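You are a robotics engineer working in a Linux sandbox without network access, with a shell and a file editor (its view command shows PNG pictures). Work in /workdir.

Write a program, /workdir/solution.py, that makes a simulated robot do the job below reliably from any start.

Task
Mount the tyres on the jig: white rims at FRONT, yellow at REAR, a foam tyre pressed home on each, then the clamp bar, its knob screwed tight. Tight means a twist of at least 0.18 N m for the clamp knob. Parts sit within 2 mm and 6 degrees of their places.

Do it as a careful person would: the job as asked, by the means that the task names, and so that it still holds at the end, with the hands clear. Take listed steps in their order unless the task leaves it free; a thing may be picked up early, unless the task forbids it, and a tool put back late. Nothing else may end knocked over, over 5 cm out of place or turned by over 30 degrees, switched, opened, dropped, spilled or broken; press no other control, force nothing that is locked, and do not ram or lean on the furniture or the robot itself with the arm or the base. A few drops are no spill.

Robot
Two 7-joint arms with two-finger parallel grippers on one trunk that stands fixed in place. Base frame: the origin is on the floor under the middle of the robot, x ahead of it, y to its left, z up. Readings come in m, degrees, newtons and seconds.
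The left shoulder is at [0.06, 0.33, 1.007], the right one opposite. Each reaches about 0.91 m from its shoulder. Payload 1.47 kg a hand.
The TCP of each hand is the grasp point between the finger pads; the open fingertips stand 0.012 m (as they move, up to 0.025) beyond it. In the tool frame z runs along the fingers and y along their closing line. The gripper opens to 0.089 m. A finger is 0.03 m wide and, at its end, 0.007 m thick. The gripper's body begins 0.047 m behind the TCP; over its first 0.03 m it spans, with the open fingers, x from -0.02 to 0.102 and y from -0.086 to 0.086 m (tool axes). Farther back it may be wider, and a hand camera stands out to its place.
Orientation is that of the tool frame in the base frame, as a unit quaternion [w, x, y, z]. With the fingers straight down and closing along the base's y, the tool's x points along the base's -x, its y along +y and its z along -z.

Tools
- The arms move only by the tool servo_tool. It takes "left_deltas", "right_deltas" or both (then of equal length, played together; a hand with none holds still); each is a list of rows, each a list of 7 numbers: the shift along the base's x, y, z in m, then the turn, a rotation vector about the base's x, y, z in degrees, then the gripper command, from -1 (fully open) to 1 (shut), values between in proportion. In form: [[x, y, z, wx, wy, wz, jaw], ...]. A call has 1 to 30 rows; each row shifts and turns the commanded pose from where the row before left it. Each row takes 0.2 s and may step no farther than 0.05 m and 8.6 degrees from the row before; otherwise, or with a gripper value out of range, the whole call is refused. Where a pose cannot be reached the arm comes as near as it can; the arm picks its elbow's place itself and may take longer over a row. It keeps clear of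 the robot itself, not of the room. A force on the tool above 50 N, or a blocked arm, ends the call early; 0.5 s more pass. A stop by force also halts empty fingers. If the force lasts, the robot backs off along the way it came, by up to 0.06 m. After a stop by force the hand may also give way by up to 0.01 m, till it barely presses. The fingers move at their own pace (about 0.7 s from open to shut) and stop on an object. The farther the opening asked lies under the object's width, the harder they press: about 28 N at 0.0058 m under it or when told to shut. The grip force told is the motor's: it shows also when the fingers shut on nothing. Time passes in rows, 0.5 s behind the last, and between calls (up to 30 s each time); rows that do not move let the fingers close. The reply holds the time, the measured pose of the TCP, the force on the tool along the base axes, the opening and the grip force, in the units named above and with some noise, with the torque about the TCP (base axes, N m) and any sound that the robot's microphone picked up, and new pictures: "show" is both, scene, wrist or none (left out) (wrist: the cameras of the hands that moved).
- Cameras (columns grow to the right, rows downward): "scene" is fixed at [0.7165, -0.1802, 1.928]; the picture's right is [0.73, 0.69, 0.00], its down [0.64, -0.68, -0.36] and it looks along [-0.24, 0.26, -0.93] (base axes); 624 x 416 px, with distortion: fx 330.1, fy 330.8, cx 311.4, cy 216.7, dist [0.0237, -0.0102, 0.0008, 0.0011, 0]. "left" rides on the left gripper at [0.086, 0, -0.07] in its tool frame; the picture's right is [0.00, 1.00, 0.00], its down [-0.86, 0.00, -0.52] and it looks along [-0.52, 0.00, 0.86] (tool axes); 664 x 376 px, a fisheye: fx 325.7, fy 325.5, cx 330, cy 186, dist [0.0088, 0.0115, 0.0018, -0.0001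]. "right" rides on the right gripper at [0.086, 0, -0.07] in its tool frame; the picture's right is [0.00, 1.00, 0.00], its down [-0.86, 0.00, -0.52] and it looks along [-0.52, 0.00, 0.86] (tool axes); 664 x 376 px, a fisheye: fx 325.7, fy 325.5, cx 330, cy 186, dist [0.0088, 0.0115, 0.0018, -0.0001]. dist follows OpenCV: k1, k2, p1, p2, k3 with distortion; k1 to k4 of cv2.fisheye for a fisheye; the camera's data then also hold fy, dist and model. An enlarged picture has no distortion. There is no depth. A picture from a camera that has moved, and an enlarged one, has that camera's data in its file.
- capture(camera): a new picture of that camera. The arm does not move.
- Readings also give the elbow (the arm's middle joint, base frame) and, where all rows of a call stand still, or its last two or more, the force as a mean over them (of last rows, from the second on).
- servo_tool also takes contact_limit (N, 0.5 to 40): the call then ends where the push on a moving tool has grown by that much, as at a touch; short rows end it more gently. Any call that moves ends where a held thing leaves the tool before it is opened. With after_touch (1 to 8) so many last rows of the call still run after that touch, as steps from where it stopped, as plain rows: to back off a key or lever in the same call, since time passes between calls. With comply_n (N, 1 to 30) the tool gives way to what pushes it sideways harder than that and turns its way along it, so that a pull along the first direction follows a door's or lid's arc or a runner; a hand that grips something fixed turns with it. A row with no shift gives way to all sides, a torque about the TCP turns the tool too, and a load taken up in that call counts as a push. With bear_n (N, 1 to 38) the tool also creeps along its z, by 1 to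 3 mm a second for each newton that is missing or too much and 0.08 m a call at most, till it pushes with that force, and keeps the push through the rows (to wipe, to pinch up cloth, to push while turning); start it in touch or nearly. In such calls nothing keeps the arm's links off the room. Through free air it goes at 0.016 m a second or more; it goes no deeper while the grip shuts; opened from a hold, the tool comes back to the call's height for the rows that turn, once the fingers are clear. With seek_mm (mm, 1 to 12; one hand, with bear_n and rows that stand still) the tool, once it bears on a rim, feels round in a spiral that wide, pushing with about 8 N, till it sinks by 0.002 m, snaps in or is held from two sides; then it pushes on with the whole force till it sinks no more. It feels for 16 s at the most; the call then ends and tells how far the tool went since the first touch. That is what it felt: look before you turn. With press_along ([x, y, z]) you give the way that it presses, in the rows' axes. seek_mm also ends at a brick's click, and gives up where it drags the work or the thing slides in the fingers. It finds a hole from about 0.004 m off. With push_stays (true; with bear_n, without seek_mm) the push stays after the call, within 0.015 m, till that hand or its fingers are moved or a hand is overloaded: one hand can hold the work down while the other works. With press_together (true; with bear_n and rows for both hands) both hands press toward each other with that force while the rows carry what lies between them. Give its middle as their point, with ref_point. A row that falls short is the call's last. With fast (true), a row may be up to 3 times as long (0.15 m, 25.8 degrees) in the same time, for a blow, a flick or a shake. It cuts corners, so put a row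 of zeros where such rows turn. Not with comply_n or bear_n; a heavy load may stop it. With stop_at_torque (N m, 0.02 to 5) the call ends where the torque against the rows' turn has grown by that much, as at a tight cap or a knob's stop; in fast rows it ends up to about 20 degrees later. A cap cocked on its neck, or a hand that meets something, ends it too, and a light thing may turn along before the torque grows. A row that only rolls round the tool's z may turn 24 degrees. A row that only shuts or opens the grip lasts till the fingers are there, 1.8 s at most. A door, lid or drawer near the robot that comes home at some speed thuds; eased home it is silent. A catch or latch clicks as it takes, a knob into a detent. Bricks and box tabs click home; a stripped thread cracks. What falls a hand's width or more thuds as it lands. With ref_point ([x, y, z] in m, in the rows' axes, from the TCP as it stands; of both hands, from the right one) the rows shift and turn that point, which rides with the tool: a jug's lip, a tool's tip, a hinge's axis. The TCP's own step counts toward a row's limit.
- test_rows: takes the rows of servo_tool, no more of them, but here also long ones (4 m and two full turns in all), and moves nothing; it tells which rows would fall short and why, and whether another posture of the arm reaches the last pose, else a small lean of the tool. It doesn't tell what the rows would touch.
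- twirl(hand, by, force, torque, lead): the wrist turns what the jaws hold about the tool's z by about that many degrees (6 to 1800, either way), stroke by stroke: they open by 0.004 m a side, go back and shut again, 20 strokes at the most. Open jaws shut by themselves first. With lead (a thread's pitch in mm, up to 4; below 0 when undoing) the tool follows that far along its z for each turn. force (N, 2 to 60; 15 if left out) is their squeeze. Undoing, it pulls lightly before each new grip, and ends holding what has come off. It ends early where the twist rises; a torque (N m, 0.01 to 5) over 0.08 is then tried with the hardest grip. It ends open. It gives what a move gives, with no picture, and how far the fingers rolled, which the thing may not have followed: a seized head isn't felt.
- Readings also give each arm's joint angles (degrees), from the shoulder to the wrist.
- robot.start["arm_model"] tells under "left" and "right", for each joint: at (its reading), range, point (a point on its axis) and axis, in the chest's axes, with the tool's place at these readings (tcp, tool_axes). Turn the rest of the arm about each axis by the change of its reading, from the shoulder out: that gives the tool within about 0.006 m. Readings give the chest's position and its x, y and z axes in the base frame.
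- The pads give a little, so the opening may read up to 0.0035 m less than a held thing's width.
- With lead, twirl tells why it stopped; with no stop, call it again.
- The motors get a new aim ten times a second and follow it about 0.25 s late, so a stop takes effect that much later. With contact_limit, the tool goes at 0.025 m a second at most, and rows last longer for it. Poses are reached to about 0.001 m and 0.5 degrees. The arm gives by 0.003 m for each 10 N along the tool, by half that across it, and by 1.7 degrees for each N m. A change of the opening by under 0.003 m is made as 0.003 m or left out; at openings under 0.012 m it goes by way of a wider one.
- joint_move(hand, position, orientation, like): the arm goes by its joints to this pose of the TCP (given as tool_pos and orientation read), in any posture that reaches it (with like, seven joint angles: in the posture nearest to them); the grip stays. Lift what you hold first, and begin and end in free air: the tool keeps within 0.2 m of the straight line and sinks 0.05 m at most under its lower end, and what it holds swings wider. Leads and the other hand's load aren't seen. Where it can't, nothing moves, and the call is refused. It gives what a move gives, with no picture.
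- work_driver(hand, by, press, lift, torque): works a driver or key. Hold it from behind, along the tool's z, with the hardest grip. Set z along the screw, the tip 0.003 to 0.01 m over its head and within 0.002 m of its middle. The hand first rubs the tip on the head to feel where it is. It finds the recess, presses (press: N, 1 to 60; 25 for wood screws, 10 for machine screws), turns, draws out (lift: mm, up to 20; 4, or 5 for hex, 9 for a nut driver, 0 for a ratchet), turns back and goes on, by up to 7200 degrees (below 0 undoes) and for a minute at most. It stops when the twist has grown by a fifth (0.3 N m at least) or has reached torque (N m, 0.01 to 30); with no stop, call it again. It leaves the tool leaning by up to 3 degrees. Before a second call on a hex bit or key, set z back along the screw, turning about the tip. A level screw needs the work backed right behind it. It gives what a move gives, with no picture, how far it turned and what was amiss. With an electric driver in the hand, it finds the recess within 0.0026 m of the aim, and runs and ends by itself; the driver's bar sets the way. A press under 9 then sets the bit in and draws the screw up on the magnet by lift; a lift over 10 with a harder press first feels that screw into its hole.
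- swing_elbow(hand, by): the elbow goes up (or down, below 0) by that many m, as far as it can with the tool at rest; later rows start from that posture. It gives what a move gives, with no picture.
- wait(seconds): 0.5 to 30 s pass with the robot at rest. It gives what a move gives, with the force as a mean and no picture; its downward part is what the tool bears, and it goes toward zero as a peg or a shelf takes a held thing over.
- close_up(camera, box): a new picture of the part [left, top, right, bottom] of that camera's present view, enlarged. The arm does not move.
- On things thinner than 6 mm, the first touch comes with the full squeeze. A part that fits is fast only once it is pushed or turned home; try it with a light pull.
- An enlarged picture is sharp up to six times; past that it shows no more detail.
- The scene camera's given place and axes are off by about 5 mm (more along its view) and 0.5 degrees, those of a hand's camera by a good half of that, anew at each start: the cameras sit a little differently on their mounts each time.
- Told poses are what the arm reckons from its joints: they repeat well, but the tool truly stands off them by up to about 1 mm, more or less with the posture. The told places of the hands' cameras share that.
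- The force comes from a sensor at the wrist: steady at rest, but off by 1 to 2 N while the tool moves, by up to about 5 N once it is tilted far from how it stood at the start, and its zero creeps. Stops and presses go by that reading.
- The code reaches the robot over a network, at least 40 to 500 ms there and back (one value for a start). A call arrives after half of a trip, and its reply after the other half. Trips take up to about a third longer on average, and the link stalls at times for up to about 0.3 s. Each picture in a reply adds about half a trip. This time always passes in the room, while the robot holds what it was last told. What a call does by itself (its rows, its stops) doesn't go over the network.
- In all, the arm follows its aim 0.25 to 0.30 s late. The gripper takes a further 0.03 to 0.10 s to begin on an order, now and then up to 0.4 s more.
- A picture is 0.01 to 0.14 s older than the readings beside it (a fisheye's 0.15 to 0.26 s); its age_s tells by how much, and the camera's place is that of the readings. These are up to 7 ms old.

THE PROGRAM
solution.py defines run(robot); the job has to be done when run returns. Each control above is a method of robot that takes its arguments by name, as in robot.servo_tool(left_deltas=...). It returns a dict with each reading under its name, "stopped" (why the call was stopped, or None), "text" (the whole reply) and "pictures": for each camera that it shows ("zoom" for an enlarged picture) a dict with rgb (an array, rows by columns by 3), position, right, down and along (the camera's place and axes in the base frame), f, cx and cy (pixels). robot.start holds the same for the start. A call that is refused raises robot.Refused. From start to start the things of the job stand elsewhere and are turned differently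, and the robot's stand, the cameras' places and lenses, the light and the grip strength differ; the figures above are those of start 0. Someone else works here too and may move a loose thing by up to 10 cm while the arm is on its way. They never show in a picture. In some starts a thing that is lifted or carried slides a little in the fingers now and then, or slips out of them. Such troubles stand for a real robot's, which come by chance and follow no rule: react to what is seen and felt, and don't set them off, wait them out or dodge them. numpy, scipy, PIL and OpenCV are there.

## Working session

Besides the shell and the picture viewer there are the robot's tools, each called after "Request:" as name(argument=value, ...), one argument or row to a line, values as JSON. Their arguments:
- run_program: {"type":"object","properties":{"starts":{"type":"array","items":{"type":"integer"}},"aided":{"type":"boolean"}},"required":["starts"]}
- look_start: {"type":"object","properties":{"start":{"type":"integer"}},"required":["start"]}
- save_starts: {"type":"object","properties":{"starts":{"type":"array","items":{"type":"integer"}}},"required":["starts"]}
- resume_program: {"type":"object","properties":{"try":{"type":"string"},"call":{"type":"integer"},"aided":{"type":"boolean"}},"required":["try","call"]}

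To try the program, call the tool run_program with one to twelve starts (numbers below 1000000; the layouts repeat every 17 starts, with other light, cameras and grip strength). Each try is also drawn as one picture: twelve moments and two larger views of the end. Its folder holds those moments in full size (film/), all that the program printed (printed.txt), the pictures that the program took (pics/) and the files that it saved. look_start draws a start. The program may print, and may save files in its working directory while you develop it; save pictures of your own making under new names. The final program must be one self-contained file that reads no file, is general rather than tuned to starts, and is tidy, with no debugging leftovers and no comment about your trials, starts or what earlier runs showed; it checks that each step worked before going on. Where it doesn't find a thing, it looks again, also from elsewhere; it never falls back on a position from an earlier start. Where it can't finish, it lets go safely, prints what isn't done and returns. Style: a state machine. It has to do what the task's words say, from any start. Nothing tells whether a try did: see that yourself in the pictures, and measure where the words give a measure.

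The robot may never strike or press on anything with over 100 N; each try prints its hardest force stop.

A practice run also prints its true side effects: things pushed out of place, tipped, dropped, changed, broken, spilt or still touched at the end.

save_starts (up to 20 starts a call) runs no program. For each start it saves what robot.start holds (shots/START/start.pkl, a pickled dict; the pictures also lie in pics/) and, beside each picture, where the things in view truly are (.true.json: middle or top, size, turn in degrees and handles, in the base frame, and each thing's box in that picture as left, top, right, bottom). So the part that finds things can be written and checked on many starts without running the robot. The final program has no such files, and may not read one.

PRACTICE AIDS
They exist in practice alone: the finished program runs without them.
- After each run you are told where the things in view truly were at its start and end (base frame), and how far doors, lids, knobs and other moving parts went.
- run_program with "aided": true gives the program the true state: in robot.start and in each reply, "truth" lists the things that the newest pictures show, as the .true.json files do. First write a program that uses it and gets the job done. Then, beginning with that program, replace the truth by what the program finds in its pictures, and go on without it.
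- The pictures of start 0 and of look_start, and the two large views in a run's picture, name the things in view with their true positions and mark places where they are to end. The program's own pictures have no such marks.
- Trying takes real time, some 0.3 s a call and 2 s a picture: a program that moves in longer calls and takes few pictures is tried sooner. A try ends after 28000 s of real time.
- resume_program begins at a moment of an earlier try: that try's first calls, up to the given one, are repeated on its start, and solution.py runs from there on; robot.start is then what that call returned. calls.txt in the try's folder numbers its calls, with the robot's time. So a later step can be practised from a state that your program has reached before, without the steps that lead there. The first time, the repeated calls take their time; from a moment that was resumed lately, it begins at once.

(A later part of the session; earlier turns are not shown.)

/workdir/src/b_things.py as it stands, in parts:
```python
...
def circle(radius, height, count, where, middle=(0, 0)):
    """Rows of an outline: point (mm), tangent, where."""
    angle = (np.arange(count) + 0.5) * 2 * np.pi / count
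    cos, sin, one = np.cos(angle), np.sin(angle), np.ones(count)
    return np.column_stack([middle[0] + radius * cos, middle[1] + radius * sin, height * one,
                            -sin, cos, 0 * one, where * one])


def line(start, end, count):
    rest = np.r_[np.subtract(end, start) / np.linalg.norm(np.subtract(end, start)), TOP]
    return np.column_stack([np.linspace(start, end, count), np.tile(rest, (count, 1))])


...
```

```bash
cd /workdir && grep -n "clamp knob" runs/015_start3/printed.txt | head -20; awk '/## CHOOSE clamp knob/{f=1} f' runs/015_start3/printed.txt | cut -c1-330 | head -150
```

```text
25:  LOOSE [('foam tyre', [480.0, -276.0, 819.0]), ('foam tyre', [486.0, -133.0, 819.0]), ('foam tyre', [601.0, -287.0, 819.0]), ('foam tyre', [616.0, -161.0, 819.0]), ('yellow rim', [465.0, 302.0, 823.0]), ('white rim', [480.0, 198.0, 821.0]), ('white rim', [617.0, 300.0, 824.0]), ('clamp knob', [479.0, 105.0, 824.0]), ('clamp bar', [415.0, 56.0, 821.0]), ('yellow rim', [610.0, 438.0, 823.0])]
330:397 ## CHOOSE clamp knob on the stud
332:397 ## APPROACH clamp knob on the stud
334:  SIGHT clamp knob 0.88 at [478.  104.  823.2] ang [-0.1 -0.2  0.1] d [-0.6 -0.8 -0.5] [-0.3 -0.2 -0. ]
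335:400 ## GRASP clamp knob on the stud
338:  SIGHT clamp knob 0.90 at [477.7 104.6 822.2] ang [-0.4  0.1  0. ] d [-0.2  0.6 -1. ] [-0.2  0.3 -0. ]
340:409 ## CARRY clamp knob on the stud
343:  SIGHT clamp knob 0.86 at [582.6  81.9 892.8] ang [ 0.1  0.1 -0. ] d [-0.9  0.4 -0.7] [ 0.   0.3 -0. ]
345:412 ## SEAT clamp knob on the stud
347:  SIGHT clamp knob 0.85 at [582.5  79.9 887.3] ang [ 0.2  0.2 -0.1] d [-0.4  0.3  0.2] [ 0.1 -0.1 -0. ]
354:  GAP clamp knob -0.5 off [0.3 0.3] snaps 0
355:421 ## SCREW clamp knob on the stud
3330:3717 ## RECOVER clamp knob on the stud
3333:3718 ## RECOVER clamp knob on the stud
3336:3720 ## RECOVER clamp knob on the stud
3339:3721 ## RECOVER clamp knob on the stud
3342:3722 ## RECOVER clamp knob on the stud
3345:3723 ## RECOVER clamp knob on the stud
3348:3724 ## RECOVER clamp knob on the stud
3351:3726 ## RECOVER clamp knob on the stud
397 ## CHOOSE clamp knob on the stud
  PLAN left cost 1.1 part [478.6 104.8 823.7] lean 0 h -90>-90
397 ## APPROACH clamp knob on the stud
     399.5 l [478.7 105.1 924.2] h-90.0 l0.2 F[-0.8  0.1 -0.3] Tz-0.01 op37.5 g0.1  
  SIGHT clamp knob 0.88 at [478.  104.  823.2] ang [-0.1 -0.2  0.1] d [-0.6 -0.8 -0.5] [-0.3 -0.2 -0. ]
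400 ## GRASP clamp knob on the stud
     403.1 l [477.9 104.1 923.1] h-90.0 l0.2 F[-0.8  0.  -0.2] Tz0.00 op37.5 g0.1  
     407.0 l [478.1 103.9 852.6] h-90.0 l0.3 F[-0.8  0.  -0.2] Tz0.00 op37.5 g0.2  
  SIGHT clamp knob 0.90 at [477.7 104.6 822.2] ang [-0.4  0.1  0. ] d [-0.2  0.6 -1. ] [-0.2  0.3 -0. ]
     409.0 l [478.2 103.9 852.7] h-90.0 l0.3 F[-0.7  0.1 -0.2] Tz0.00 op30.0 g28.2  
409 ## CARRY clamp knob on the stud
     410.3 l [477.6 103.8 923.7] h-90.3 l0.3 F[-0.8  0.2 -0.3] Tz0.00 op30.0 g28.1  
     412.3 l [583.8  80.5 924. ] h-90.1 l0.4 F[-0.7  0.1 -0.5] Tz-0.01 op30.0 g27.8  
  SIGHT clamp knob 0.86 at [582.6  81.9 892.8] ang [ 0.1  0.1 -0. ] d [-0.9  0.4 -0.7] [ 0.   0.3 -0. ]
  GOAL n8 [-0.2 -0.3  0.3] -0.04
412 ## SEAT clamp knob on the stud
     413.9 l [584.2  78.2 918.3] h-90.1 l0.2 F[-0.5  0.1 -0.4] Tz0.00 op30.0 g28.5  
  SIGHT clamp knob 0.85 at [582.5  79.9 887.3] ang [ 0.2  0.2 -0.1] d [-0.4  0.3  0.2] [ 0.1 -0.1 -0. ]
  GOAL n8 [-0.6  0.   0.5] -0.01
     415.7 l [585.3  79.  918.4] h-89.6 l0.5 F[-0.8  0.1 -0.2] Tz0.00 op30.0 g27.7  
     416.9 l [584.3  77.8 918.5] h-90.2 l0.2 F[-0.8  0.  -0.3] Tz0.00 op30.0 g28.0  
     418.1 l [585.   79.1 918.2] h-89.8 l0.5 F[-0.9  0.3 -0.4] Tz0.01 op30.0 g27.9  
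     419.2 l [584.6  78.  919.3] h-89.8 l0.5 F[-0.7  0.1 -0.5] Tz0.00 op30.0 g27.7  
     421.4 l [584.9  78.8 906.5] h-89.8 l0.5 F[-0.5 -0.1  0. ] Tz0.01 op30.0 g28.0 stopped in row 7 (left hand): the force on the tool changed by as much as was asked; the commanded pose now lies on the row's line, as far along as the tool got ["stopped in row 7 (left hand): the force on the tool changed by as much as was asked;
  GAP clamp knob -0.5 off [0.3 0.3] snaps 0
421 ## SCREW clamp knob on the stud
     422.6 l [584.9  78.8 906.5] h-89.8 l0.5 F[-0.9  0.4  2.3] Tz0.01 op30.0 g28.2  
     423.8 l [584.9  78.8 906.5] h-89.8 l0.5 F[-0.9  0.3  2.3] Tz0.01 op30.0 g27.6  
     425.0 l [584.9  78.8 906.5] h-89.8 l0.5 F[-0.8  0.4  2.4] Tz0.01 op30.0 g28.1  
  TWIST 0.009 (2)
     427.6 l [584.3  79.4 906.4] h-149.9 l0.3 F[2.2 1.4 1.8] Tz0.03 op30.0 g27.4  
     429.1 l [582.3  78.1 905.4] h-149.9 l0.4 F[-0.4  0.1 -0.3] Tz0.00 op38.4 g0.1  
     435.9 l [581.8  82.1 905.3] h88.4 l0.5 F[-0.6 -0.1 -0.2] Tz0.00 op38.4 g0.2  
     437.6 l [580.6  81.6 905.1] h120.3 l0.7 F[-0.7 -0.1 -0.3] Tz0.00 op38.4 g0.1  
     438.8 l [582.   80.5 905.9] h120.1 l0.7 F[-0.7  0.1 -0.3] Tz0.00 op38.4 g0.0  
     440.0 l [580.8  81.5 906.9] h120.2 l0.5 F[-0.7  0.2 -0.3] Tz0.00 op38.4 g0.0  
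     441.1 l [582.2  81.4 905.9] h120.2 l0.5 F[-0.8 -0.2 -0.3] Tz0.01 op38.4 g0.1  
     442.4 l [582.1  81.5 905.9] h120.2 l0.5 F[-0.8 -0.2 -0.3] Tz0.01 op38.4 g0.1  
     443.6 l [582.1  81.4 905.9] h120.2 l0.5 F[-0.8 -0.1 -0.3] Tz0.00 op38.4 g0.1  
  TWIST 0.006 (2)
     445.1 l [583.4  82.5 906.2] h120.3 l0.1 F[ 3.4  0.4 -0.2] Tz0.01 op30.0 g27.6  
     451.9 l [583.3  76.9 905.6] h-118.2 l0.7 F[ 3.1 -1.6 -0.3] Tz0.03 op30.0 g27.8  
     453.7 l [582.3  78.3 905.5] h-150.0 l0.8 F[ 1.1  2.2 -0.4] Tz0.04 op30.0 g28.1  
     455.2 l [581.1  77.3 906.4] h-150.0 l0.8 F[-0.6 -0.1 -0.2] Tz0.00 op38.4 g0.0  
     462.0 l [581.   80.7 906.5] h88.5 l0.8 F[-0.8  0.  -0.1] Tz0.00 op38.4 g0.1  
     463.7 l [581.   80.3 906.4] h120.4 l0.4 F[-0.7  0.  -0.1] Tz0.00 op38.4 g0.0  
     464.9 l [580.9  81.4 905.4] h120.3 l0.4 F[-0.6  0.  -0.1] Tz0.00 op38.4 g0.0  
     466.1 l [581.4  81.  905.7] h119.9 l0.6 F[-0.8  0.1 -0.3] Tz0.00 op38.7 g0.0  
     467.2 l [581.3  81.1 905.6] h120.0 l0.6 F[-0.7  0.  -0.2] Tz-0.01 op38.7 g0.1  
     468.5 l [581.3  81.1 905.6] h120.0 l0.6 F[-0.7  0.  -0.2] Tz-0.01 op38.7 g0.1  
     469.7 l [581.3  81.1 905.6] h120.0 l0.6 F[-0.8  0.  -0.2] Tz-0.01 op38.7 g0.0  
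  TWIST -0.009 (2)
     471.7 l [583.4  82.5 906.1] h120.7 l0.4 F[ 3.2  0.7 -0.4] Tz0.02 op30.0 g28.3  
     478.4 l [583.2  77.  905.5] h-118.2 l0.8 F[ 2.3 -1.1 -0.4] Tz0.01 op30.0 g27.8  
     480.2 l [582.   78.3 905.4] h-150.5 l0.7 F[ 3.3  0.6 -0.4] Tz0.00 op30.0 g28.5  
     481.7 l [580.5  76.6 905.5] h-150.6 l0.8 F[-0.8  0.1 -0.3] Tz0.00 op38.4 g0.1  
     488.5 l [582.4  82.3 906.3] h88.3 l0.4 F[-0.7  0.1 -0.1] Tz0.00 op38.4 g0.0  
     490.2 l [581.3  81.1 905.6] h120.2 l0.6 F[-0.9  0.1 -0.3] Tz0.00 op38.4 g0.0  
     491.4 l [581.2  81.5 904.3] h120.2 l0.7 F[-0.8  0.  -0.5] Tz0.00 op38.4 g0.1  
     492.6 l [581.3  81.2 905.3] h120.0 l0.5 F[-0.7  0.  -0.3] Tz-0.01 op38.4 g0.0  
     493.7 l [581.5  80.6 904.4] h120.5 l0.6 F[-0.9  0.1 -0.2] Tz-0.01 op38.4 g0.0  
     494.9 l [581.5  80.6 904.2] h120.5 l0.7 F[-0.9  0.  -0.1] Tz-0.01 op38.4 g0.1  
     496.1 l [581.5  80.6 904.2] h120.5 l0.7 F[-0.8  0.  -0.1] Tz-0.01 op38.4 g0.1  
  TWIST -0.010 (2)
     497.7 l [583.7  82.1 904.9] h120.7 l0.3 F[ 3.5  0.7 -0.1] Tz0.02 op30.0 g28.0  
     504.5 l [583.4  77.3 904.2] h-118.2 l0.8 F[ 4.  -1.1 -0.3] Tz0.02 op30.0 g27.6  
     506.3 l [582.3  78.4 904.1] h-149.9 l0.8 F[ 4.  -0.5 -0.3] Tz0.02 op30.0 g28.1  
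     508.3 l [582.3  78.4 904.1] h-150.0 l0.7 F[-0.8 -0.1 -0.3] Tz-0.02 op38.4 g0.0  
     515.0 l [580.3  80.9 905. ] h88.3 l0.2 F[ 1.5 -0.8  0.5] Tz-0.01 op38.7 g1.0  
     516.8 l [579.2  80.3 904.9] h120.2 l0.4 F[0.  1.2 0.2] Tz0.01 op38.7 g0.6  
     517.9 l [580.8  80.6 903.7] h120.0 l0.6 F[-0.9  0.1 -0.4] Tz0.01 op38.4 g0.1  
     519.1 l [582.2  80.6 903.9] h120.5 l0.4 F[-0.9 -0.2 -0.3] Tz0.00 op38.4 g0.1  
     520.2 l [581.1  81.7 904.9] h120.0 l0.7 F[-0.6  0.1 -0.4] Tz-0.01 op38.4 g0.2  
     521.4 l [581.2  81.7 904.9] h120.0 l0.6 F[-0.5  0.1 -0.4] Tz-0.01 op38.4 g0.0  
     522.6 l [581.2  81.8 904.9] h120.0 l0.7 F[-0.5  0.  -0.3] Tz-0.01 op38.4 g0.0  
  TWIST -0.009 (2)
     524.5 l [582.8  83.4 905.3] h120.2 l0.5 F[2.9 1.1 0. ] Tz0.02 op29.7 g27.4  
     531.2 l [582.9  76.7 904.7] h-117.9 l1.1 F[-1.7  1.2  4.6] Tz0.03 op29.1 g28.0  
     533.0 l [581.3  77.7 904.2] h-149.9 l0.8 F[-2.3  3.1  5.3] Tz0.04 op29.1 g28.1  
     534.9 l [581.3  77.8 904.2] h-149.9 l0.8 F[-1.  -0.3 -0.1] Tz-0.01 op38.4 g0.1  
     541.7 l [581.2  80.9 901.2] h88.4 l0.8 F[-0.9 -0.4 -0.1] Tz-0.02 op38.4 g0.0  
     543.5 l [580.6  79.7 901.4] h119.9 l0.8 F[-0.7 -0.1 -0.3] Tz-0.01 op38.4 g0.0  
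     544.6 l [581.4  81.  902.6] h120.4 l0.3 F[-1.  -0.3 -0.2] Tz0.00 op38.4 g0.0  
     545.7 l [581.2  81.1 903.8] h119.9 l0.5 F[-0.8 -0.3 -0.3] Tz-0.01 op38.4 g0.0  
     546.9 l [581.3  81.2 902.9] h120.4 l0.8 F[-0.9 -0.3 -0.4] Tz0.00 op38.4 g0.0  
     548.1 l [581.2  81.1 903. ] h120.4 l0.8 F[-0.9 -0.2 -0.2] Tz-0.01 op38.4 g0.0  
     549.3 l [581.2  81.2 903. ] h120.4 l0.8 F[-0.9 -0.2 -0.2] Tz-0.01 op38.4 g0.1  
  TWIST -0.009 (2)
     550.9 l [583.4  82.7 903.3] h120.5 l0.5 F[ 3.2  0.8 -0.3] Tz0.01 op29.7 g28.0  
     558.0 l [583.1  76.9 902.6] h-118.2 l0.9 F[ 3.1 -1.5 -0.3] Tz0.01 op29.7 g27.9  
     559.8 l [581.8  78.3 902.7] h-150.0 l0.9 F[ 4.4 -0.7 -0.4] Tz0.02 op29.7 g28.2  
     561.8 l [581.8  78.3 902.7] h-150.0 l0.8 F[-0.6 -0.2 -0.4] Tz0.00 op38.4 g0.0  
     568.5 l [580.5  80.7 903.6] h88.5 l0.3 F[ 1.7 -1.  -0.7] Tz-0.03 op38.7 g1.2  
     570.3 l [579.6  79.9 903.5] h120.1 l0.3 F[ 2.3 -0.3 -0.4] Tz-0.03 op38.7 g1.2  
     571.5 l [580.3  81.  902.6] h120.1 l0.6 F[-0.8  0.1 -0.3] Tz-0.01 op38.4 g0.1  
     572.6 l [581.5  81.1 902.5] h120.1 l0.6 F[-0.6 -0.1 -0.3] Tz-0.01 op38.4 g0.1  
     573.9 l [581.5  81.1 902.5] h120.1 l0.6 F[-0.6  0.  -0.3] Tz0.00 op38.4 g0.1  
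     575.1 l [581.5  81.1 902.5] h120.1 l0.6 F[-0.7  0.  -0.3] Tz-0.01 op38.4 g0.1  
  TWIST -0.005 (2)
     576.7 l [583.4  82.5 902.9] h120.3 l0.5 F[ 2.8  1.2 -0.3] Tz0.00 op29.7 g27.8  
     583.5 l [583.2  77.1 902.4] h-117.9 l0.7 F[0.4 0.5 0.2] Tz-0.02 op29.7 g27.7  
     585.2 l [582.   78.3 902.1] h-149.6 l0.7 F[0.7 3.5 0.5] Tz0.00 op29.1 g27.8  
     587.2 l [582.   78.4 902.1] h-149.7 l0.7 F[-0.8  0.1 -0.2] Tz-0.02 op38.4 g0.0  
     593.9 l [580.9  80.1 902.2] h88.5 l0.8 F[-0.4  0.4 -0.3] Tz0.01 op38.7 g0.9  
     595.7 l [580.4  78.9 902.2] h120.5 l0.6 F[ 1.2  0.2 -0.2] Tz-0.02 op38.7 g1.4  
     596.8 l [581.   80.8 902.2] h119.9 l0.7 F[-0.9  0.2 -0.1] Tz-0.01 op38.4 g0.0  
     598.0 l [581.   82.2 901.3] h119.9 l0.2 F[-0.7  0.1 -0.4] Tz0.00 op38.4 g0.1  
     599.1 l [581.1  79.8 902. ] h120.4 l0.7 F[-1.2  0.1 -0.5] Tz-0.02 op38.4 g0.0  
     600.3 l [581.5  80.2 901.6] h120.4 l0.8 F[-0.8  0.1 -0.3] Tz0.00 op38.4 g0.2  
     601.6 l [581.5  80.2 901.6] h120.4 l0.8 F[-0.9  0.1 -0.2] Tz0.00 op38.4 g0.0  
  TWIST -0.000 (2)
     603.1 l [583.9  81.8 902.2] h120.7 l0.6 F[ 3.6  1.  -0.2] Tz0.04 op30.0 g27.8  
     609.9 l [583.8  77.7 901.4] h-118.2 l0.6 F[ 2.6  0.4 -0.2] Tz0.01 op29.7 g27.8  
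     611.7 l [582.9  78.7 901.4] h-149.8 l0.7 F[ 5.9 -0.1 -0.4] Tz0.02 op29.7 g27.8  
     613.8 l [582.9  78.7 901.4] h-149.8 l0.7 F[-0.9  0.2 -0.5] Tz-0.01 op38.4 g0.1  
     620.6 l [580.5  80.6 902.6] h88.2 l0.3 F[ 1.   0.  -0.3] Tz0.00 op38.7 g1.0  
     622.3 l [578.9  80.4 902.1] h119.9 l0.3 F[1.8 0.1 0. ] Tz-0.02 op38.7 g1.2  
     623.4 l [580.9  80.7 901. ] h119.9 l0.9 F[-0.6  0.2 -0.2] Tz-0.02 op38.4 g0.1  
     624.6 l [581.4  80.6 900.9] h120.3 l0.5 F[-0.9  0.  -0.3] Tz-0.02 op38.4 g0.1  
     625.8 l [581.2  80.9 901. ] h120.3 l0.6 F[-0.9  0.1 -0.3] Tz-0.01 op38.4 g0.0  
     627.0 l [581.3  80.9 901. ] h120.3 l0.6 F[-0.9  0.1 -0.2] Tz-0.01 op38.4 g0.0  
     628.2 l [581.3  80.9 901. ] h120.3 l0.6 F[-0.8  0.1 -0.2] Tz-0.02 op38.4 g0.0  
  TWIST -0.015 (2)
     629.8 l [583.7  82.3 901.3] h120.5 l0.3 F[ 3.   0.9 -0.4] Tz0.04 op29.7 g27.7  
     636.6 l [587.6  79.7 901.1] h1.0 l0.6 F[10.1 -5.2 -0.4] Tz0.02 op29.7 g28.3  
     643.3 l [583.2  77.1 900.8] h-118.5 l0.7 F[ 5.  -1.6 -0.4] Tz0.00 op29.7 g28.2  
     645.9 l [582.3  78.5 900.8] h-150.0 l0.7 F[ 3.4  0.5 -0.4] Tz-0.01 op29.7 g27.7  
     647.2 l [582.2  78.5 900.8] h-150.0 l0.9 F[ 3.6  0.2 -0.4] Tz0.00 op29.7 g27.7  
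     648.4 l [582.2  78.4 900.8] h-150.0 l0.9 F[ 3.   0.7 -0.4] Tz0.01 op29.7 g28.1  
     649.6 l [582.2  78.4 900.8] h-150.0 l0.7 F[ 3.1  0.8 -0.3] Tz0.00 op29.7 g27.2  
     650.8 l [582.2  78.4 900.8] h-150.0 l0.7 F[ 3.2  0.8 -0.4] Tz0.00 op29.7 g28.1  
     652.0 l [582.2  78.4 900.8] h-150.0 l0.7 F[ 3.1  0.9 -0.3] Tz0.00 op29.7 g27.8  
     653.3 l [582.2  78.4 900.8] h-150.0 l0.7 F[ 3.1  0.8 -0.3] Tz0.00 op29.7 g28.1  
  TWIST 0.007 (6)
     654.8 l [580.4  76.8 901.7] h-150.5 l0.4 F[-0.7  0.1 -0.3] Tz0.00 op38.4 g0.0  
     661.6 l [581.   81.6 901.3] h88.4 l0.6 F[-0.6  0.3 -0.1] Tz-0.01 op38.4 g0.2  
     663.3 l [580.5  81.3 901.1] h120.3 l0.6 F[-0.8  0.1 -0.3] Tz0.01 op38.4 g0.1  
     664.5 l [582.   80.6 900.7] h120.3 l0.4 F[-0.9  0.1 -0.2] Tz-0.01 op38.4 g0.0  
     665.6 l [580.6  81.4 900.6] h120.3 l0.6 F[-0.8  0.3 -0.2] Tz0.00 op38.4 g0.1  
     666.8 l [582.4  81.4 900.6] h120.3 l0.8 F[-0.8  0.2 -0.2] Tz-0.01 op38.4 g0.1  
     668.0 l [582.4  81.4 900.8] h120.3 l0.8 F[-0.7  0.3 -0.3] Tz-0.01 op38.4 g0.1  
     669.2 l [582.4  81.4 900.8] h120.3 l0.8 F[-0.8  0.3 -0.2] Tz0.00 op38.4 g0.1  
  TWIST -0.005 (2)
     670.7 l [583.5  82.3 900.9] h120.3 l0.7 F[ 2.2  0.7 -0.4] Tz0.01 op29.7 g28.2  
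     680.0 l [587.5  80.1 900.7] h9.8 l0.8 F[ 1.2 -1.1 -0.3] Tz-0.15 op29.7 g28.1 stopped in row 29 (left hand): the torque grew by the amount asked; the commanded pose is now the measured one ['stopped in row 29 (left hand): the torque grew by the amount asked; the commanded pose is now the measured one']
     681.3 l [587.6  80.1 900.6] h9.9 l0.6 F[-2.1  1.6  1. ] Tz-0.02 op29.7 g28.4  
     682.5 l [587.5  80.1 900.6] h10.0 l0.7 F[-0.5  0.4 -0.3] Tz0.06 op29.7 g27.6  
     683.7 l [587.6  80.1 900.6] h10.0 l0.7 F[-0.8  0.6 -0.2] Tz0.03 op29.7 g27.7  
     685.0 l [587.5  80.1 900.6] h10.0 l0.7 F[-0.6 -1.1 -0.3] Tz-0.06 op29.7 g27.7  
     686.2 l [587.6  80.1 900.6] h10.0 l0.6 F[-2.3  0.7  0.9] Tz-0.02 op29.7 g27.9  
```

```bash
cd /workdir && grep CAL runs/015_start3/printed.txt; awk '/## CHOOSE clamp knob/{f=1} f' runs/015_start3/printed.txt | cut -c1-125 | sed -n 150,290p | grep -v "op38.[47] g0" ; grep -n "TWIST.*(6)" runs/015_start3/printed.txt | awk '{printf "%s ", $3}'; grep -n -i "heard\|63 N" runs/015_start3/printed.txt | head -12 | cut -c1-400
```

```text
6 ## CALIBRATE white rim on the FRONT outer peg
  CAL left [583.7  80.1 833.5] -0.03 [1.07, -0.44, -0.09, -0.23, 0.01, 0.19]
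  CAL right [583.4  79.2 831. ] 0.08 [0.67, -0.44, 2.75, -0.09, 0.24, 0.42]
     686.2 l [587.6  80.1 900.6] h10.0 l0.6 F[-2.3  0.7  0.9] Tz-0.02 op29.7 g27.9  
     687.4 l [587.6  80.1 900.6] h10.0 l0.7 F[-0.7  0.8 -0.3] Tz0.07 op29.7 g27.9  
  TWIST 0.012 (6)
     688.5 l [587.6  80.  900.6] h7.7 l0.7 F[-1.   0.1 -0.2] Tz-0.19 op29.7 g27.9 stopped in row 2 (left hand): the torque gr
     689.7 l [587.6  80.  900.6] h7.9 l0.7 F[-0.1 -0.9 -0.4] Tz-0.02 op29.7 g28.0  
     690.9 l [587.6  80.  900.6] h8.0 l0.7 F[-1.4  0.1 -0.1] Tz-0.05 op29.7 g27.4  
     692.1 l [587.6  80.  900.6] h8.0 l0.7 F[-1.4  1.3  0.2] Tz0.01 op29.7 g28.0  
     693.4 l [587.6  80.  900.6] h8.0 l0.7 F[-1.5  1.2  0.5] Tz0.00 op29.7 g28.3  
     694.5 l [587.6  80.  900.6] h8.0 l0.7 F[-0.9  0.3 -0.2] Tz-0.01 op29.7 g27.9  
     695.8 l [587.5  80.  900.6] h8.0 l0.7 F[-0.1  0.4 -0.4] Tz0.07 op29.7 g27.9  
  TWIST 0.001 (6)
     697.5 l [587.6  79.6 900.6] h-2.1 l0.7 F[-0.2  0.3 -0.5] Tz-0.13 op29.7 g28.0 stopped in row 3 (left hand): the torque g
     698.7 l [587.6  79.6 900.6] h-1.7 l0.7 F[-0.9 -0.3 -0.3] Tz-0.12 op29.7 g27.8  
     700.0 l [587.6  79.6 900.6] h-1.6 l0.7 F[-0.4  1.1 -0.4] Tz0.02 op29.7 g28.1  
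     701.2 l [587.6  79.6 900.6] h-1.6 l0.7 F[-1.2 -0.6 -0.2] Tz-0.09 op29.7 g28.1  
     702.4 l [587.6  79.6 900.6] h-1.6 l0.7 F[-1.4 -0.3 -0.3] Tz-0.09 op29.7 g27.6  
     703.6 l [587.6  79.6 900.6] h-1.6 l0.7 F[-0.1 -0.4 -0.5] Tz0.03 op29.7 g28.0  
     704.9 l [587.6  79.6 900.6] h-1.6 l0.7 F[ 0.   0.5 -0.5] Tz0.05 op29.7 g27.5  
  TWIST -0.034 (6)
     705.9 l [587.6  79.6 900.6] h-2.5 l0.7 F[-0.6 -0.1 -0.2] Tz-0.25 op29.7 g27.4 stopped in row 2 (left hand): the torque g
     707.1 l [587.6  79.6 900.6] h-2.3 l0.7 F[-1.1  0.5 -0.2] Tz-0.06 op29.7 g28.2  
     708.4 l [587.6  79.6 900.6] h-2.2 l0.7 F[-0.6  0.4 -0.3] Tz-0.03 op29.7 g27.7  
     709.6 l [587.6  79.6 900.6] h-2.2 l0.7 F[-0.2  0.5 -0.3] Tz0.04 op29.7 g27.8  
     710.8 l [587.6  79.6 900.6] h-2.2 l0.7 F[-2.   0.8  0.7] Tz-0.08 op29.7 g27.8  
     712.1 l [587.6  79.6 900.6] h-2.2 l0.7 F[-0.5  0.1 -0.2] Tz-0.05 op29.7 g27.9  
     713.3 l [587.6  79.6 900.5] h-2.1 l0.7 F[ 0.   0.4 -0.2] Tz0.05 op29.7 g28.6  
  TWIST -0.020 (6)
     714.3 l [587.6  79.6 900.5] h-3.2 l0.7 F[-1.   0.3 -0.3] Tz-0.27 op29.7 g27.6 stopped in row 2 (left hand): the torque g
     715.5 l [587.6  79.6 900.5] h-2.9 l0.7 F[-1.  -0.3 -0.3] Tz-0.14 op29.7 g27.9  
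     716.8 l [587.6  79.6 900.5] h-2.7 l0.7 F[-0.3  0.8 -0.3] Tz0.04 op29.7 g27.8  
     718.0 l [587.6  79.6 900.5] h-2.7 l0.7 F[ 0.1  0.6 -0.4] Tz0.06 op29.7 g28.0  
     719.2 l [587.6  79.6 900.5] h-2.7 l0.7 F[ 0.1  0.5 -0.2] Tz0.08 op29.7 g27.9  
     720.4 l [587.6  79.6 900.5] h-2.7 l0.7 F[-1.8  0.4  0.2] Tz-0.08 op29.7 g28.2  
     721.6 l [587.6  79.6 900.5] h-2.7 l0.7 F[-0.9  0.9 -0.2] Tz0.09 op29.7 g27.9  
  TWIST 0.010 (6)
     723.0 l [587.6  79.4 900.5] h-9.5 l0.7 F[-0.8  0.3 -0.4] Tz-0.31 op29.7 g27.6 stopped in row 3 (left hand): the torque g
     724.2 l [587.6  79.4 900.5] h-9.2 l0.7 F[-0.3 -0.4 -0.5] Tz0.01 op29.7 g27.6  
     725.4 l [587.7  79.4 900.5] h-9.2 l0.7 F[-1.1  0.3 -0.2] Tz-0.06 op29.7 g28.0  
     726.6 l [587.6  79.4 900.5] h-9.2 l0.7 F[-0.6  0.7 -0.5] Tz0.17 op29.7 g27.7  
     727.9 l [587.6  79.4 900.5] h-9.2 l0.7 F[-1.4 -0.6  0.1] Tz-0.06 op29.7 g27.7  
     729.0 l [587.6  79.4 900.5] h-9.2 l0.7 F[-1.4  0.2  0.2] Tz-0.02 op29.7 g28.1  
     730.3 l [587.6  79.4 900.5] h-9.2 l0.7 F[-0.6  0.4 -0.4] Tz0.07 op29.7 g27.5  
  TWIST 0.018 (6)
     731.4 l [587.6  79.3 900.5] h-11.9 l0.7 F[-1.3  0.4  0.1] Tz-0.31 op29.7 g27.9 stopped in row 3 (left hand): the torque 
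     732.6 l [587.6  79.3 900.4] h-11.6 l0.7 F[-0.6  0.5 -0.4] Tz-0.03 op29.7 g27.8  
     733.8 l [587.6  79.3 900.4] h-11.5 l0.7 F[-2.1  1.3  0.4] Tz0.01 op29.7 g27.9  
     735.1 l [587.6  79.2 900.4] h-11.5 l0.7 F[-0.3  0.9 -0.4] Tz0.08 op29.7 g28.2  
     736.3 l [587.6  79.3 900.4] h-11.5 l0.7 F[-1.   0.5 -0.4] Tz0.05 op29.7 g27.8  
     737.5 l [587.6  79.3 900.4] h-11.5 l0.7 F[-0.8  0.3 -0.4] Tz0.05 op29.7 g27.8  
     738.8 l [587.6  79.3 900.4] h-11.5 l0.7 F[-0.6  0.9 -0.5] Tz0.09 op29.7 g27.6  
  TWIST 0.044 (6)
     739.8 l [587.7  79.2 900.4] h-13.0 l0.7 F[-1.4  1.4  0.3] Tz-0.29 op29.7 g27.9 stopped in row 2 (left hand): the torque 
     741.0 l [587.7  79.2 900.4] h-12.6 l0.7 F[-1.5  0.5  0. ] Tz-0.18 op29.7 g28.3  
     742.3 l [587.7  79.2 900.4] h-12.5 l0.7 F[-1.4  1.3 -0.2] Tz0.01 op29.7 g28.3  
     743.5 l [587.7  79.2 900.4] h-12.5 l0.7 F[-1.5  0.  -0.1] Tz-0.16 op29.7 g28.0  
     744.7 l [587.7  79.2 900.4] h-12.4 l0.7 F[-0.3  0.6 -0.3] Tz0.10 op29.7 g27.7  
     745.9 l [587.7  79.2 900.4] h-12.4 l0.7 F[-1.1  0.1 -0.4] Tz-0.05 op29.7 g28.3  
     747.1 l [587.7  79.2 900.4] h-12.4 l0.7 F[-0.8 -0.1 -0.4] Tz-0.01 op29.7 g28.1  
  TWIST -0.048 (6)
     748.2 l [587.7  79.1 900.3] h-13.4 l0.7 F[-1.6  0.5 -0.1] Tz-0.26 op29.7 g27.5 stopped in row 2 (left hand): the torque 
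     749.4 l [587.7  79.2 900.3] h-13.1 l0.7 F[-1.9  0.5  0.4] Tz-0.15 op29.7 g27.5  
     750.6 l [587.7  79.2 900.3] h-13.0 l0.7 F[-2.1  0.6  0.3] Tz-0.10 op29.7 g28.0  
     751.8 l [587.7  79.2 900.3] h-13.0 l0.7 F[-0.4  0.5 -0.4] Tz0.02 op29.7 g27.9  
     753.0 l [587.7  79.1 900.3] h-13.0 l0.7 F[-1.   0.3 -0.5] Tz0.00 op29.7 g27.7  
     754.2 l [587.7  79.2 900.3] h-13.0 l0.7 F[-1.7  0.8 -0.1] Tz0.14 op29.7 g28.0  
     755.5 l [587.7  79.2 900.3] h-13.0 l0.7 F[-1.8 -0.2 -0.3] Tz-0.15 op29.7 g28.2  
  TWIST -0.040 (6)
     756.5 l [587.7  79.1 900.3] h-13.6 l0.7 F[-0.6 -0.1 -0.5] Tz-0.34 op29.7 g28.0 stopped in row 2 (left hand): the torque 
     757.7 l [587.7  79.2 900.3] h-13.3 l0.7 F[-1.5  1.2  0. ] Tz-0.09 op29.7 g28.3  
     759.0 l [587.7  79.1 900.3] h-13.2 l0.7 F[-0.8 -0.3 -0.4] Tz-0.19 op29.7 g27.9  
     760.2 l [587.7  79.1 900.3] h-13.1 l0.7 F[-0.4  0.6 -0.4] Tz0.08 op29.7 g27.8  
     761.4 l [587.7  79.1 900.2] h-13.1 l0.7 F[-0.8  0.8 -0.6] Tz0.03 op29.7 g28.0  
     762.6 l [587.7  79.2 900.2] h-13.1 l0.7 F[-1.5  0.5 -0.4] Tz-0.12 op29.7 g27.8  
     763.8 l [587.7  79.1 900.2] h-13.1 l0.7 F[-0.3  0.8 -0.5] Tz0.11 op29.7 g27.7  
  TWIST -0.029 (6)
     764.9 l [587.8  79.1 900.2] h-14.1 l0.8 F[-1.   0.5 -0.5] Tz-0.34 op29.7 g27.5 stopped in row 2 (left hand): the torque 
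     766.1 l [587.8  79.1 900.2] h-13.8 l0.8 F[-0.3  1.  -0.5] Tz0.00 op29.7 g28.1  
     767.3 l [587.8  79.1 900.2] h-13.7 l0.8 F[-1.3  1.3 -0.3] Tz0.05 op29.7 g27.7  
     768.5 l [587.7  79.1 900.2] h-13.6 l0.7 F[-0.8  0.  -0.4] Tz-0.08 op29.7 g28.0  
     769.7 l [587.7  79.1 900.2] h-13.6 l0.8 F[-0.1  0.5 -0.3] Tz0.14 op29.7 g27.7  
     771.0 l [587.7  79.1 900.2] h-13.7 l0.7 F[-0.4  0.3 -0.4] Tz-0.01 op29.7 g28.3  
     772.2 l [587.7  79.1 900.1] h-13.7 l0.7 F[-2.1  0.8  0.2] Tz-0.05 op29.7 g27.7  
  TWIST 0.010 (6)
     773.3 l [587.9  79.  900.1] h-14.6 l0.8 F[-0.4  0.6 -0.3] Tz-0.24 op29.7 g27.8 stopped in row 2 (left hand): the torque 
     774.5 l [587.9  79.1 900.1] h-14.2 l0.8 F[-1.1  1.   0. ] Tz-0.14 op29.7 g27.4  
     775.8 l [587.9  79.1 900.1] h-14.1 l0.8 F[ 0.  -0.5 -0.4] Tz-0.17 op29.7 g27.6  
     777.0 l [587.9  79.1 900.1] h-14.1 l0.8 F[-1.1  0.2  0. ] Tz-0.18 op29.7 g27.8  
     778.2 l [587.9  79.  900.1] h-14.1 l0.8 F[ 0.   0.7 -0.3] Tz0.04 op29.7 g28.4  
     779.4 l [587.9  79.  900.1] h-14.0 l0.8 F[-1.6  0.5  0.2] Tz-0.06 op29.7 g27.6  
     780.6 l [587.9  79.  900.1] h-14.0 l0.8 F[-0.3  0.2 -0.2] Tz0.01 op29.7 g28.3  
  TWIST -0.083 (6)
     781.7 l [587.9  79.  900. ] h-14.8 l0.8 F[-1.   1.3 -0.1] Tz-0.21 op29.7 g27.6 stopped in row 2 (left hand): the torque 
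     782.9 l [587.9  79.  900. ] h-14.4 l0.8 F[-0.2  0.5 -0.4] Tz-0.12 op29.7 g28.3  
     784.1 l [587.9  79.  900. ] h-14.4 l0.8 F[-1.   0.3 -0.5] Tz-0.05 op29.7 g28.3  
     785.4 l [587.9  79.  900. ] h-14.4 l0.8 F[-1.   0.9 -0.4] Tz0.10 op29.7 g28.4  
     786.6 l [587.9  79.  900. ] h-14.4 l0.8 F[-1.1  0.  -0.5] Tz-0.10 op29.7 g28.0  
     787.8 l [587.9  79.  900. ] h-14.4 l0.8 F[-1.5  0.1 -0.2] Tz-0.15 op29.7 g27.5  
     789.1 l [587.9  79.  900. ] h-14.4 l0.8 F[-1.5 -0.1 -0.4] Tz-0.14 op29.7 g28.1  
  TWIST -0.077 (6)
     790.1 l [587.9  79.  900. ] h-15.3 l0.8 F[-1.2  0.3 -0.4] Tz-0.30 op29.7 g27.8 stopped in row 2 (left hand): the torque 
     791.3 l [587.9  79.  900. ] h-15.1 l0.8 F[-0.3 -0.8 -0.6] Tz-0.16 op29.7 g28.1  
     792.5 l [587.9  79.  900. ] h-15.1 l0.8 F[-0.7 -0.1 -0.6] Tz-0.06 op29.7 g27.8  
     793.7 l [587.8  78.8 899.9] h-15.1 l0.8 F[-1.6  0.3 -0.2] Tz-0.12 op29.7 g28.1  
     795.0 l [587.8  78.8 899.9] h-14.9 l0.8 F[-1.2  0.7 -0.7] Tz-0.01 op29.7 g28.1  
     796.2 l [587.8  78.8 899.9] h-14.9 l0.8 F[-0.6 -0.7 -0.6] Tz-0.17 op29.7 g27.4  
     797.4 l [587.8  78.8 899.9] h-14.9 l0.8 F[-1.  -0.4 -0.6] Tz-0.10 op29.7 g28.4  
  TWIST -0.106 (6)
     798.5 l [587.8  78.8 899.9] h-15.6 l0.8 F[-1.   1.1 -0.2] Tz-0.31 op29.7 g27.4 stopped in row 2 (left hand): the torque 
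     799.9 l [587.8  78.8 899.9] h-15.2 l0.8 F[-0.2  0.4 -0.5] Tz-0.01 op29.7 g27.5  
     801.1 l [587.8  78.8 899.9] h-15.2 l0.8 F[-0.2  0.2 -0.5] Tz-0.02 op29.7 g27.8  
     802.3 l [587.8  78.8 899.8] h-15.2 l0.8 F[-0.4  0.5 -0.7] Tz0.13 op29.7 g27.8  
     803.5 l [587.8  78.8 899.8] h-15.2 l0.8 F[-0.1  0.4 -0.6] Tz0.09 op29.7 g28.0  
     804.8 l [587.8  78.8 899.8] h-15.2 l0.8 F[-0.8  0.7 -0.5] Tz0.03 op29.7 g27.7  
     806.0 l [587.8  78.8 899.8] h-15.2 l0.8 F[-1.6 -0.1 -0.5] Tz-0.17 op29.7 g28.0  
  TWIST 0.009 (6)
     807.0 l [587.9  78.7 899.8] h-16.0 l0.8 F[-0.7  0.1 -0.4] Tz-0.27 op29.7 g28.4 stopped in row 2 (left hand): the torque 
     808.2 l [587.9  78.8 899.8] h-15.7 l0.8 F[-0.3  0.8 -0.5] Tz0.01 op29.7 g27.7  
     809.4 l [587.8  78.8 899.8] h-15.6 l0.8 F[-0.4  0.1 -0.4] Tz0.04 op29.7 g27.7  
     810.6 l [587.9  78.8 899.8] h-15.6 l0.8 F[-1.2 -0.2 -0.2] Tz-0.17 op29.7 g28.2  
     811.8 l [587.8  78.8 899.8] h-15.6 l0.8 F[-1.1  0.  -0.3] Tz-0.07 op29.7 g27.7  
     813.0 l [587.8  78.8 899.7] h-15.6 l0.8 F[-0.3  0.1 -0.6] Tz0.00 op29.7 g27.6  
     814.2 l [587.8  78.8 899.7] h-15.5 l0.8 F[-0.9 -0.1 -0.5] Tz-0.14 op29.7 g27.8  
  TWIST -0.056 (6)
     815.3 l [587.8  78.7 899.7] h-16.4 l0.8 F[-0.5  1.  -0.5] Tz-0.17 op29.7 g28.2 stopped in row 2 (left hand): the torque 
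     816.5 l [587.8  78.8 899.7] h-16.1 l0.8 F[-1.   0.8 -0.4] Tz-0.06 op29.7 g28.3  
     817.7 l [587.8  78.8 899.7] h-16.0 l0.8 F[-1.6 -0.2 -0.2] Tz-0.19 op29.7 g27.9  
     818.9 l [587.8  78.8 899.7] h-16.0 l0.8 F[-0.5  0.5 -0.5] Tz0.11 op29.7 g28.0  
     820.2 l [587.8  78.8 899.7] h-15.9 l0.8 F[-1.3 -0.3 -0.6] Tz-0.15 op29.7 g27.7  
     821.4 l [587.8  78.8 899.6] h-15.9 l0.8 F[-1.   0.7 -0.5] Tz0.11 op29.7 g27.8  
     822.6 l [587.8  78.8 899.6] h-15.9 l0.8 F[-0.8  0.4 -0.6] Tz0.04 op29.7 g28.4  
  TWIST -0.024 (6)
     823.6 l [587.9  78.7 899.6] h-16.7 l0.8 F[-0.8  0.3 -0.5] Tz-0.25 op29.7 g27.5 stopped in row 2 (left hand): the torque 
     824.9 l [587.9  78.7 899.6] h-16.3 l0.8 F[-0.8  0.4 -0.5] Tz-0.04 op29.7 g27.7  
     826.1 l [587.9  78.8 899.6] h-16.2 l0.8 F[-1.7 -0.1 -0.1] Tz-0.23 op29.7 g27.5  
     827.3 l [587.9  78.7 899.6] h-16.2 l0.8 F[-1.8  0.1  0.3] Tz-0.12 op29.7 g28.4  
     828.5 l [587.8  78.7 899.6] h-16.1 l0.8 F[-1.9  0.5  0.1] Tz-0.06 op29.7 g27.7  
     829.7 l [587.8  78.7 899.6] h-16.1 l0.8 F[-0.1  0.  -0.7] Tz0.00 op29.7 g27.5  
     830.9 l [587.8  78.7 899.5] h-16.2 l0.8 F[-0.3  0.2 -0.6] Tz-0.10 op29.7 g28.4  
  TWIST -0.093 (6)
     832.0 l [587.9  78.7 899.5] h-17.1 l0.8 F[-1.4  0.9  0.2] Tz-0.29 op29.7 g27.6 stopped in row 2 (left hand): the torque 
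     833.2 l [587.9  78.7 899.5] h-16.8 l0.8 F[ 0.2  0.2 -0.5] Tz0.17 op29.7 g27.4  
0.007 0.012 0.001 -0.034 -0.020 0.010 0.018 0.044 -0.048 -0.040 -0.029 0.010 -0.083 -0.077 -0.106 0.009 -0.056 -0.024 -0.093 0.057 -0.040 -0.036 -0.007 -0.121 -0.017 -0.069 -0.038 0.003 -0.056 0.010 0.014 -0.010 -0.098 -0.001 -0.009 -0.046 0.041 0.063 0.038 -0.073 -0.049 0.025 -0.021 -0.092 0.009 -0.027 -0.078 -0.041 -0.006 0.013 0.014 0.060 0.016 0.023 0.064 0.001 0.013 0.064 0.015 0.025 0.102 0.048 0.067 0.106 0.082 0.042 0.075 0.101 0.032 0.069 0.093 0.083 0.079 0.062 0.058 0.024 0.043 0.046 0.044 0.042 -0.001 -0.034 -0.024 -0.044 -0.045 0.015 -0.009 -0.009 0.002 -0.049 -0.120 -0.063 -0.028 -0.046 -0.044 -0.013 -0.006 -0.015 -0.022 -0.061 -0.008 -0.043 -0.016 -0.029 0.003 -0.022 -0.016 -0.012 -0.008 -0.003 0.005 0.035 0.029 0.031 0.039 0.026 -0.000 0.006 -0.005 -0.019 -0.027 -0.021 -0.021 -0.034 -0.025 -0.028 -0.029 -0.036 -0.059 -0.027 -0.028 -0.047 -0.044 -0.010 -0.043 -0.041 -0.037 -0.060 -0.017 -0.041 -0.062 -0.080 -0.054 -0.064 -0.060 -0.053 -0.064 -0.085 -0.053 -0.069 -0.075 -0.094 -0.054 -0.064 -0.068 -0.069 -0.052 -0.074 -0.057 -0.038 -0.061 -0.085 -0.039 -0.036 -0.009 -0.022 -0.017 -0.043 -0.019 -0.022 -0.039 -0.011 -0.071 -0.032 -0.040 -0.062 -0.049 -0.053 -0.055 -0.058 -0.058 -0.047 -0.061 -0.062 -0.059 -0.055 -0.054 -0.050 -0.052 -0.054 -0.060 -0.058 -0.032 -0.058 -0.068 -0.068 -0.033 -0.008 -0.049 -0.034 -0.021 -0.001 -0.002 -0.014 -0.061 0.033 -0.052 0.032 -0.012 0.046 0.013 0.008 0.006 0.041 0.015 -0.028 0.050 0.002 0.013 0.055 0.050 0.062 0.005 -0.024 0.000 -0.011 0.033 0.070 -0.038 -0.043 -0.032 0.061 0.107 0.028 0.070 0.044 0.088 0.059 0.002 -0.006 -0.054 0.003 0.122 0.019 0.069 0.083 0.039 0.054 0.054 0.104 0.096 0.085 0.034 0.059 0.036 0.118 0.063 0.099 0.061 0.098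 0.048 0.104 0.082 0.075 0.109 0.109 0.109 0.067 0.085 0.051 0.058 0.016 0.066 0.079 0.103 0.063 0.119 0.067 0.092 0.085 -0.007 0.092 0.042 0.031 0.038 0.029 0.035 0.062 0.032 0.069 0.098 0.031 0.089 0.094 0.078 0.116 0.067 0.058 0.106 0.073 0.088 0.083 0.082 0.103 0.130 0.110 0.097 0.078 0.116 0.065 0.061 0.079 0.078 0.040 0.053 0.068 0.076 0.094 0.104 0.021 0.067 0.045 0.079 0.039 0.050 0.100 0.044 0.083 0.095 0.036 0.055 0.052 0.087 0.140 0.085 0.049 0.095 0.078 0.097 0.070 0.047 0.088 0.086 0.051 0.109 0.075 0.060 0.086 0.090 0.113 0.062 0.111 0.010 0.066 0.070 177:     238.2 l [585.4 203.7 860.2] h-90.6 l0.3 F[-8.   2.5 14.1] Tz0.01 op61.5 g27.9  ['heard: snap']
214:     279.4 r [583.4 127.3 859.8] h-45.1 l10.0 F[-4.2 -3.4 12. ] Tz0.01 op61.5 g28.2  ['heard: snap']
252:     320.4 r [584.4  33.6 857.5] h87.6 l0.2 F[-4.3 -3.8 11.8] Tz0.01 op61.5 g27.6  ['heard: snap']
283:     349.1 r [584.5 -43.8 857.8] h93.2 l0.9 F[-0.4  0.  -0.1] Tz0.01 op61.5 g27.8 stopped in row 14 (right hand): the force on the tool changed by as much as was asked; the commanded pose now lies on the row's line, as far along as the tool got ['heard: snap', "stopped in row 14 (right hand): the force on the tool changed by as much as was asked; the commanded pose now lies on the row's line, 
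3346:     3724.3 l [584.2  78.  899.2] h-117.4 l1.9 F[ 2.3  0.  -1.8] Tz0.02 op29.7 g28.0 stopped in row 2 (left hand): the force on the tool passed its limit at 63 N (the readings are from after the stop); the commanded pose is now the measured one ['stops so far: 6, the hardest at 63 N', 'stopped in row 2 (left hand): the force on the tool passed its limit at 63 N (the readings are from after th
3347:RECOVER: the left arm was stopped: stopped in row 2 (left hand): the force on the tool passed its limit at 63 N (the readings are from after the stop); the commanded pose is now the measured one
3349:     3725.9 l [582.2  78.5 924.6] h-117.5 l2.1 F[-1.7  0.5 -1.8] Tz0.01 op17.7 g0.1 stopped in row 2 (left hand): the held thing left the tool; the commanded pose is now the measured one ['stops so far: 6, the hardest at 63 N', 'stopped in row 2 (left hand): the held thing left the tool; the commanded pose is now the measured one']
3352:     3727.4 l [582.4  78.6 924.7] h-117.5 l2.1 F[-1.7  0.6 -1.6] Tz0.01 op37.5 g0.0  ['stops so far: 6, the hardest at 63 N']
3353:     3728.6 l [582.4  78.6 924.7] h-117.5 l2.1 F[-1.6  0.5 -1.7] Tz0.01 op37.5 g0.0  ['stops so far: 6, the hardest at 63 N']
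3355:     3732.8 l [ 446.5   80.1 1135.5] h0.3 l30.9 F[-1.7  0.4 -1.8] Tz-0.02 op37.5 g0.1  ['stops so far: 6, the hardest at 63 N']
3356:     3737.9 l [ 319.8  469.9 1100.4] h-30.0 l0.2 F[-1.7  0.6 -1.9] Tz0.00 op37.5 g0.1  ['stops so far: 6, the hardest at 63 N']
3357:     3740.5 r [ 445.6 -199.9 1137.8] h0.1 l30.7 F[ 0.1 -1.2  2.9] Tz0.09 op70.5 g0.2  ['stops so far: 6, the hardest at 63 N']
```

```bash
cd /workdir && python3 - <<'EOF'
import re,numpy as np
L=open('runs/015_start3/printed.txt').read().split('\n')
i0=[i for i,l in enumerate(L) if '## SCREW' in l][0]
rows=[]
for l in L[i0:3335]:
    m=re.match(r'\s+([\d.]+) l \[(.*?)\] h(\S+) l(\S+) F\[(.*?)\] Tz(\S+) op(\S+) g(\S+)(.*)',l)
    if m: rows.append([float(m[1]),*map(float,m[2].split()),float(m[3]),*map(float,m[5].split()),float(m[6]),float(m[7]),len(m[9].strip())>0])
R=np.array(rows)
import cv2
img=np.full((800,1400,3),255,np.uint8)
def pl(y,lo,hi,top,col,mask=None):
    for k,(t,v) in enumerate(zip(R[:,0],y)):
        if mask is None or mask[k]: cv2.circle(img,(int((t-400)/3400*1400),int(top+200-(v-lo)/(hi-lo)*200)),1,col,-1)
    cv2.line(img,(0,top+100),(1400,top+100),(200,200,200)); cv2.line(img,(0,top),(1400,top),(0,0,0))
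pl(R[:,4],-180,180,0,(0,0,0)); pl(R[:,8],-.5,.5,200,(255,0,0),R[:,10]==0); pl(R[:,8],-.5,.5,200,(0,0,255),R[:,10]==1); pl(R[:,3],896,908,400,(0,0,0)); pl(R[:,5],-10,10,600,(0,0,255)); pl(R[:,6],-10,10,600,(0,200,0)); pl(R[:,7],-10,10,600,(255,0,0))
cv2.imwrite('v/a.png',img)
EOF
sed -n 3300,3333p runs/015_start3/printed.txt | cut -c1-160
```

```text
     3680.4 l [589.4  81.  893.4] h15.9 l0.4 F[-1.8  0.8 -1.7] Tz0.30 op29.7 g27.7  
     3681.6 l [589.4  81.  893.4] h15.9 l0.4 F[-1.2  0.  -1.7] Tz-0.08 op29.7 g27.1  
     3682.8 l [589.4  81.  893.4] h15.9 l0.3 F[-1.7  0.5 -1.6] Tz0.31 op29.7 g27.5  
  TWIST 0.111 (6)
     3683.9 l [588.7  80.8 893.5] h14.4 l0.4 F[-2.6  0.6 -1.3] Tz-0.25 op29.7 g27.5 stopped in row 2 (left hand): the torque grew by the amount asked; the comma
     3685.1 l [588.8  80.9 893.5] h14.8 l0.4 F[-4.   0.6 -0.6] Tz-0.01 op29.7 g27.9  
     3686.3 l [588.8  80.9 893.5] h14.8 l0.4 F[-3.7  0.3 -1.2] Tz0.10 op29.7 g28.3  
     3687.6 l [588.8  80.9 893.5] h14.8 l0.4 F[-2.9  0.2 -1.5] Tz-0.07 op29.7 g27.8  
     3688.8 l [588.8  80.9 893.4] h14.8 l0.4 F[-3.1  0.8 -1.5] Tz0.16 op29.7 g28.0  
     3690.0 l [588.8  80.9 893.4] h14.8 l0.4 F[-3.5  0.3 -1.2] Tz-0.09 op29.7 g27.9  
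     3691.2 l [588.8  80.9 893.4] h14.8 l0.4 F[-2.6  0.2 -1.6] Tz-0.05 op29.7 g27.9  
  TWIST 0.010 (6)
     3692.3 l [589.2  80.9 893.4] h14.3 l0.4 F[-1.6  0.6 -1.7] Tz-0.23 op29.7 g27.9 stopped in row 2 (left hand): the torque grew by the amount asked; the comma
     3693.5 l [589.1  81.  893.4] h14.6 l0.4 F[-2.7  0.9 -1.3] Tz0.08 op29.7 g27.6  
     3694.7 l [589.1  81.  893.4] h14.7 l0.4 F[-2.1  0.3 -1.7] Tz-0.06 op29.7 g28.0  
     3695.9 l [589.1  81.  893.4] h14.8 l0.3 F[-2.   0.5 -1.7] Tz-0.08 op29.7 g27.8  
     3697.2 l [589.1  81.  893.4] h14.8 l0.3 F[-1.8  1.2 -1.8] Tz0.15 op29.7 g27.7  
     3698.4 l [589.1  81.  893.4] h14.8 l0.3 F[-1.7  0.9 -1.8] Tz-0.04 op29.7 g28.2  
     3699.6 l [589.1  81.  893.4] h14.8 l0.3 F[-3.1  1.2 -0.5] Tz0.31 op29.7 g27.9  
  TWIST 0.066 (6)
     3707.6 l [585.   78.9 895.4] h-102.3 l0.4 F[-5.7  1.3 -3.3] Tz0.39 op30.0 g27.6  
     3709.8 l [583.7  77.5 895.5] h-118.6 l0.3 F[-5.7  2.4 -1.7] Tz-0.17 op29.7 g27.9 stopped in row 6 (left hand): the torque grew by the amount asked; the com
     3711.0 l [583.7  77.6 895.4] h-118.2 l0.3 F[-5.2  2.5 -1.6] Tz0.04 op29.7 g27.7  
     3712.2 l [583.7  77.6 895.3] h-118.0 l0.2 F[-3.8  1.5 -1.7] Tz0.10 op29.7 g27.7  
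     3713.4 l [583.7  77.6 895.2] h-118.0 l0.2 F[-2.9  1.3 -1.7] Tz0.05 op29.7 g27.9  
     3714.7 l [583.7  77.6 895.1] h-118.0 l0.2 F[-3.4  1.7 -1.3] Tz0.14 op29.7 g28.2  
     3715.9 l [583.7  77.6 895.1] h-117.9 l0.3 F[-2.5  0.9 -1.8] Tz0.11 op29.7 g27.8  
     3717.2 l [583.7  77.6 895.1] h-117.9 l0.3 F[-0.8  0.  -1.7] Tz0.03 op29.7 g28.1  
  TWIST 0.070 (6)
SCREW: the knob does not get tight
3717 ## RECOVER clamp knob on the stud
     3718.4 l [583.9  77.7 895.7] h-117.9 l0.8 F[ 4.1 -1.7 -2.2] Tz-0.10 op29.7 g27.3 stopped in row 2 (left hand): the force on the tool passed its limit at 55
RECOVER: the left arm was stopped: stopped in row 2 (left hand): the force on the tool passed its limit at 55 N (the readings are from after the stop); the comm
3718 ## RECOVER clamp knob on the stud
```

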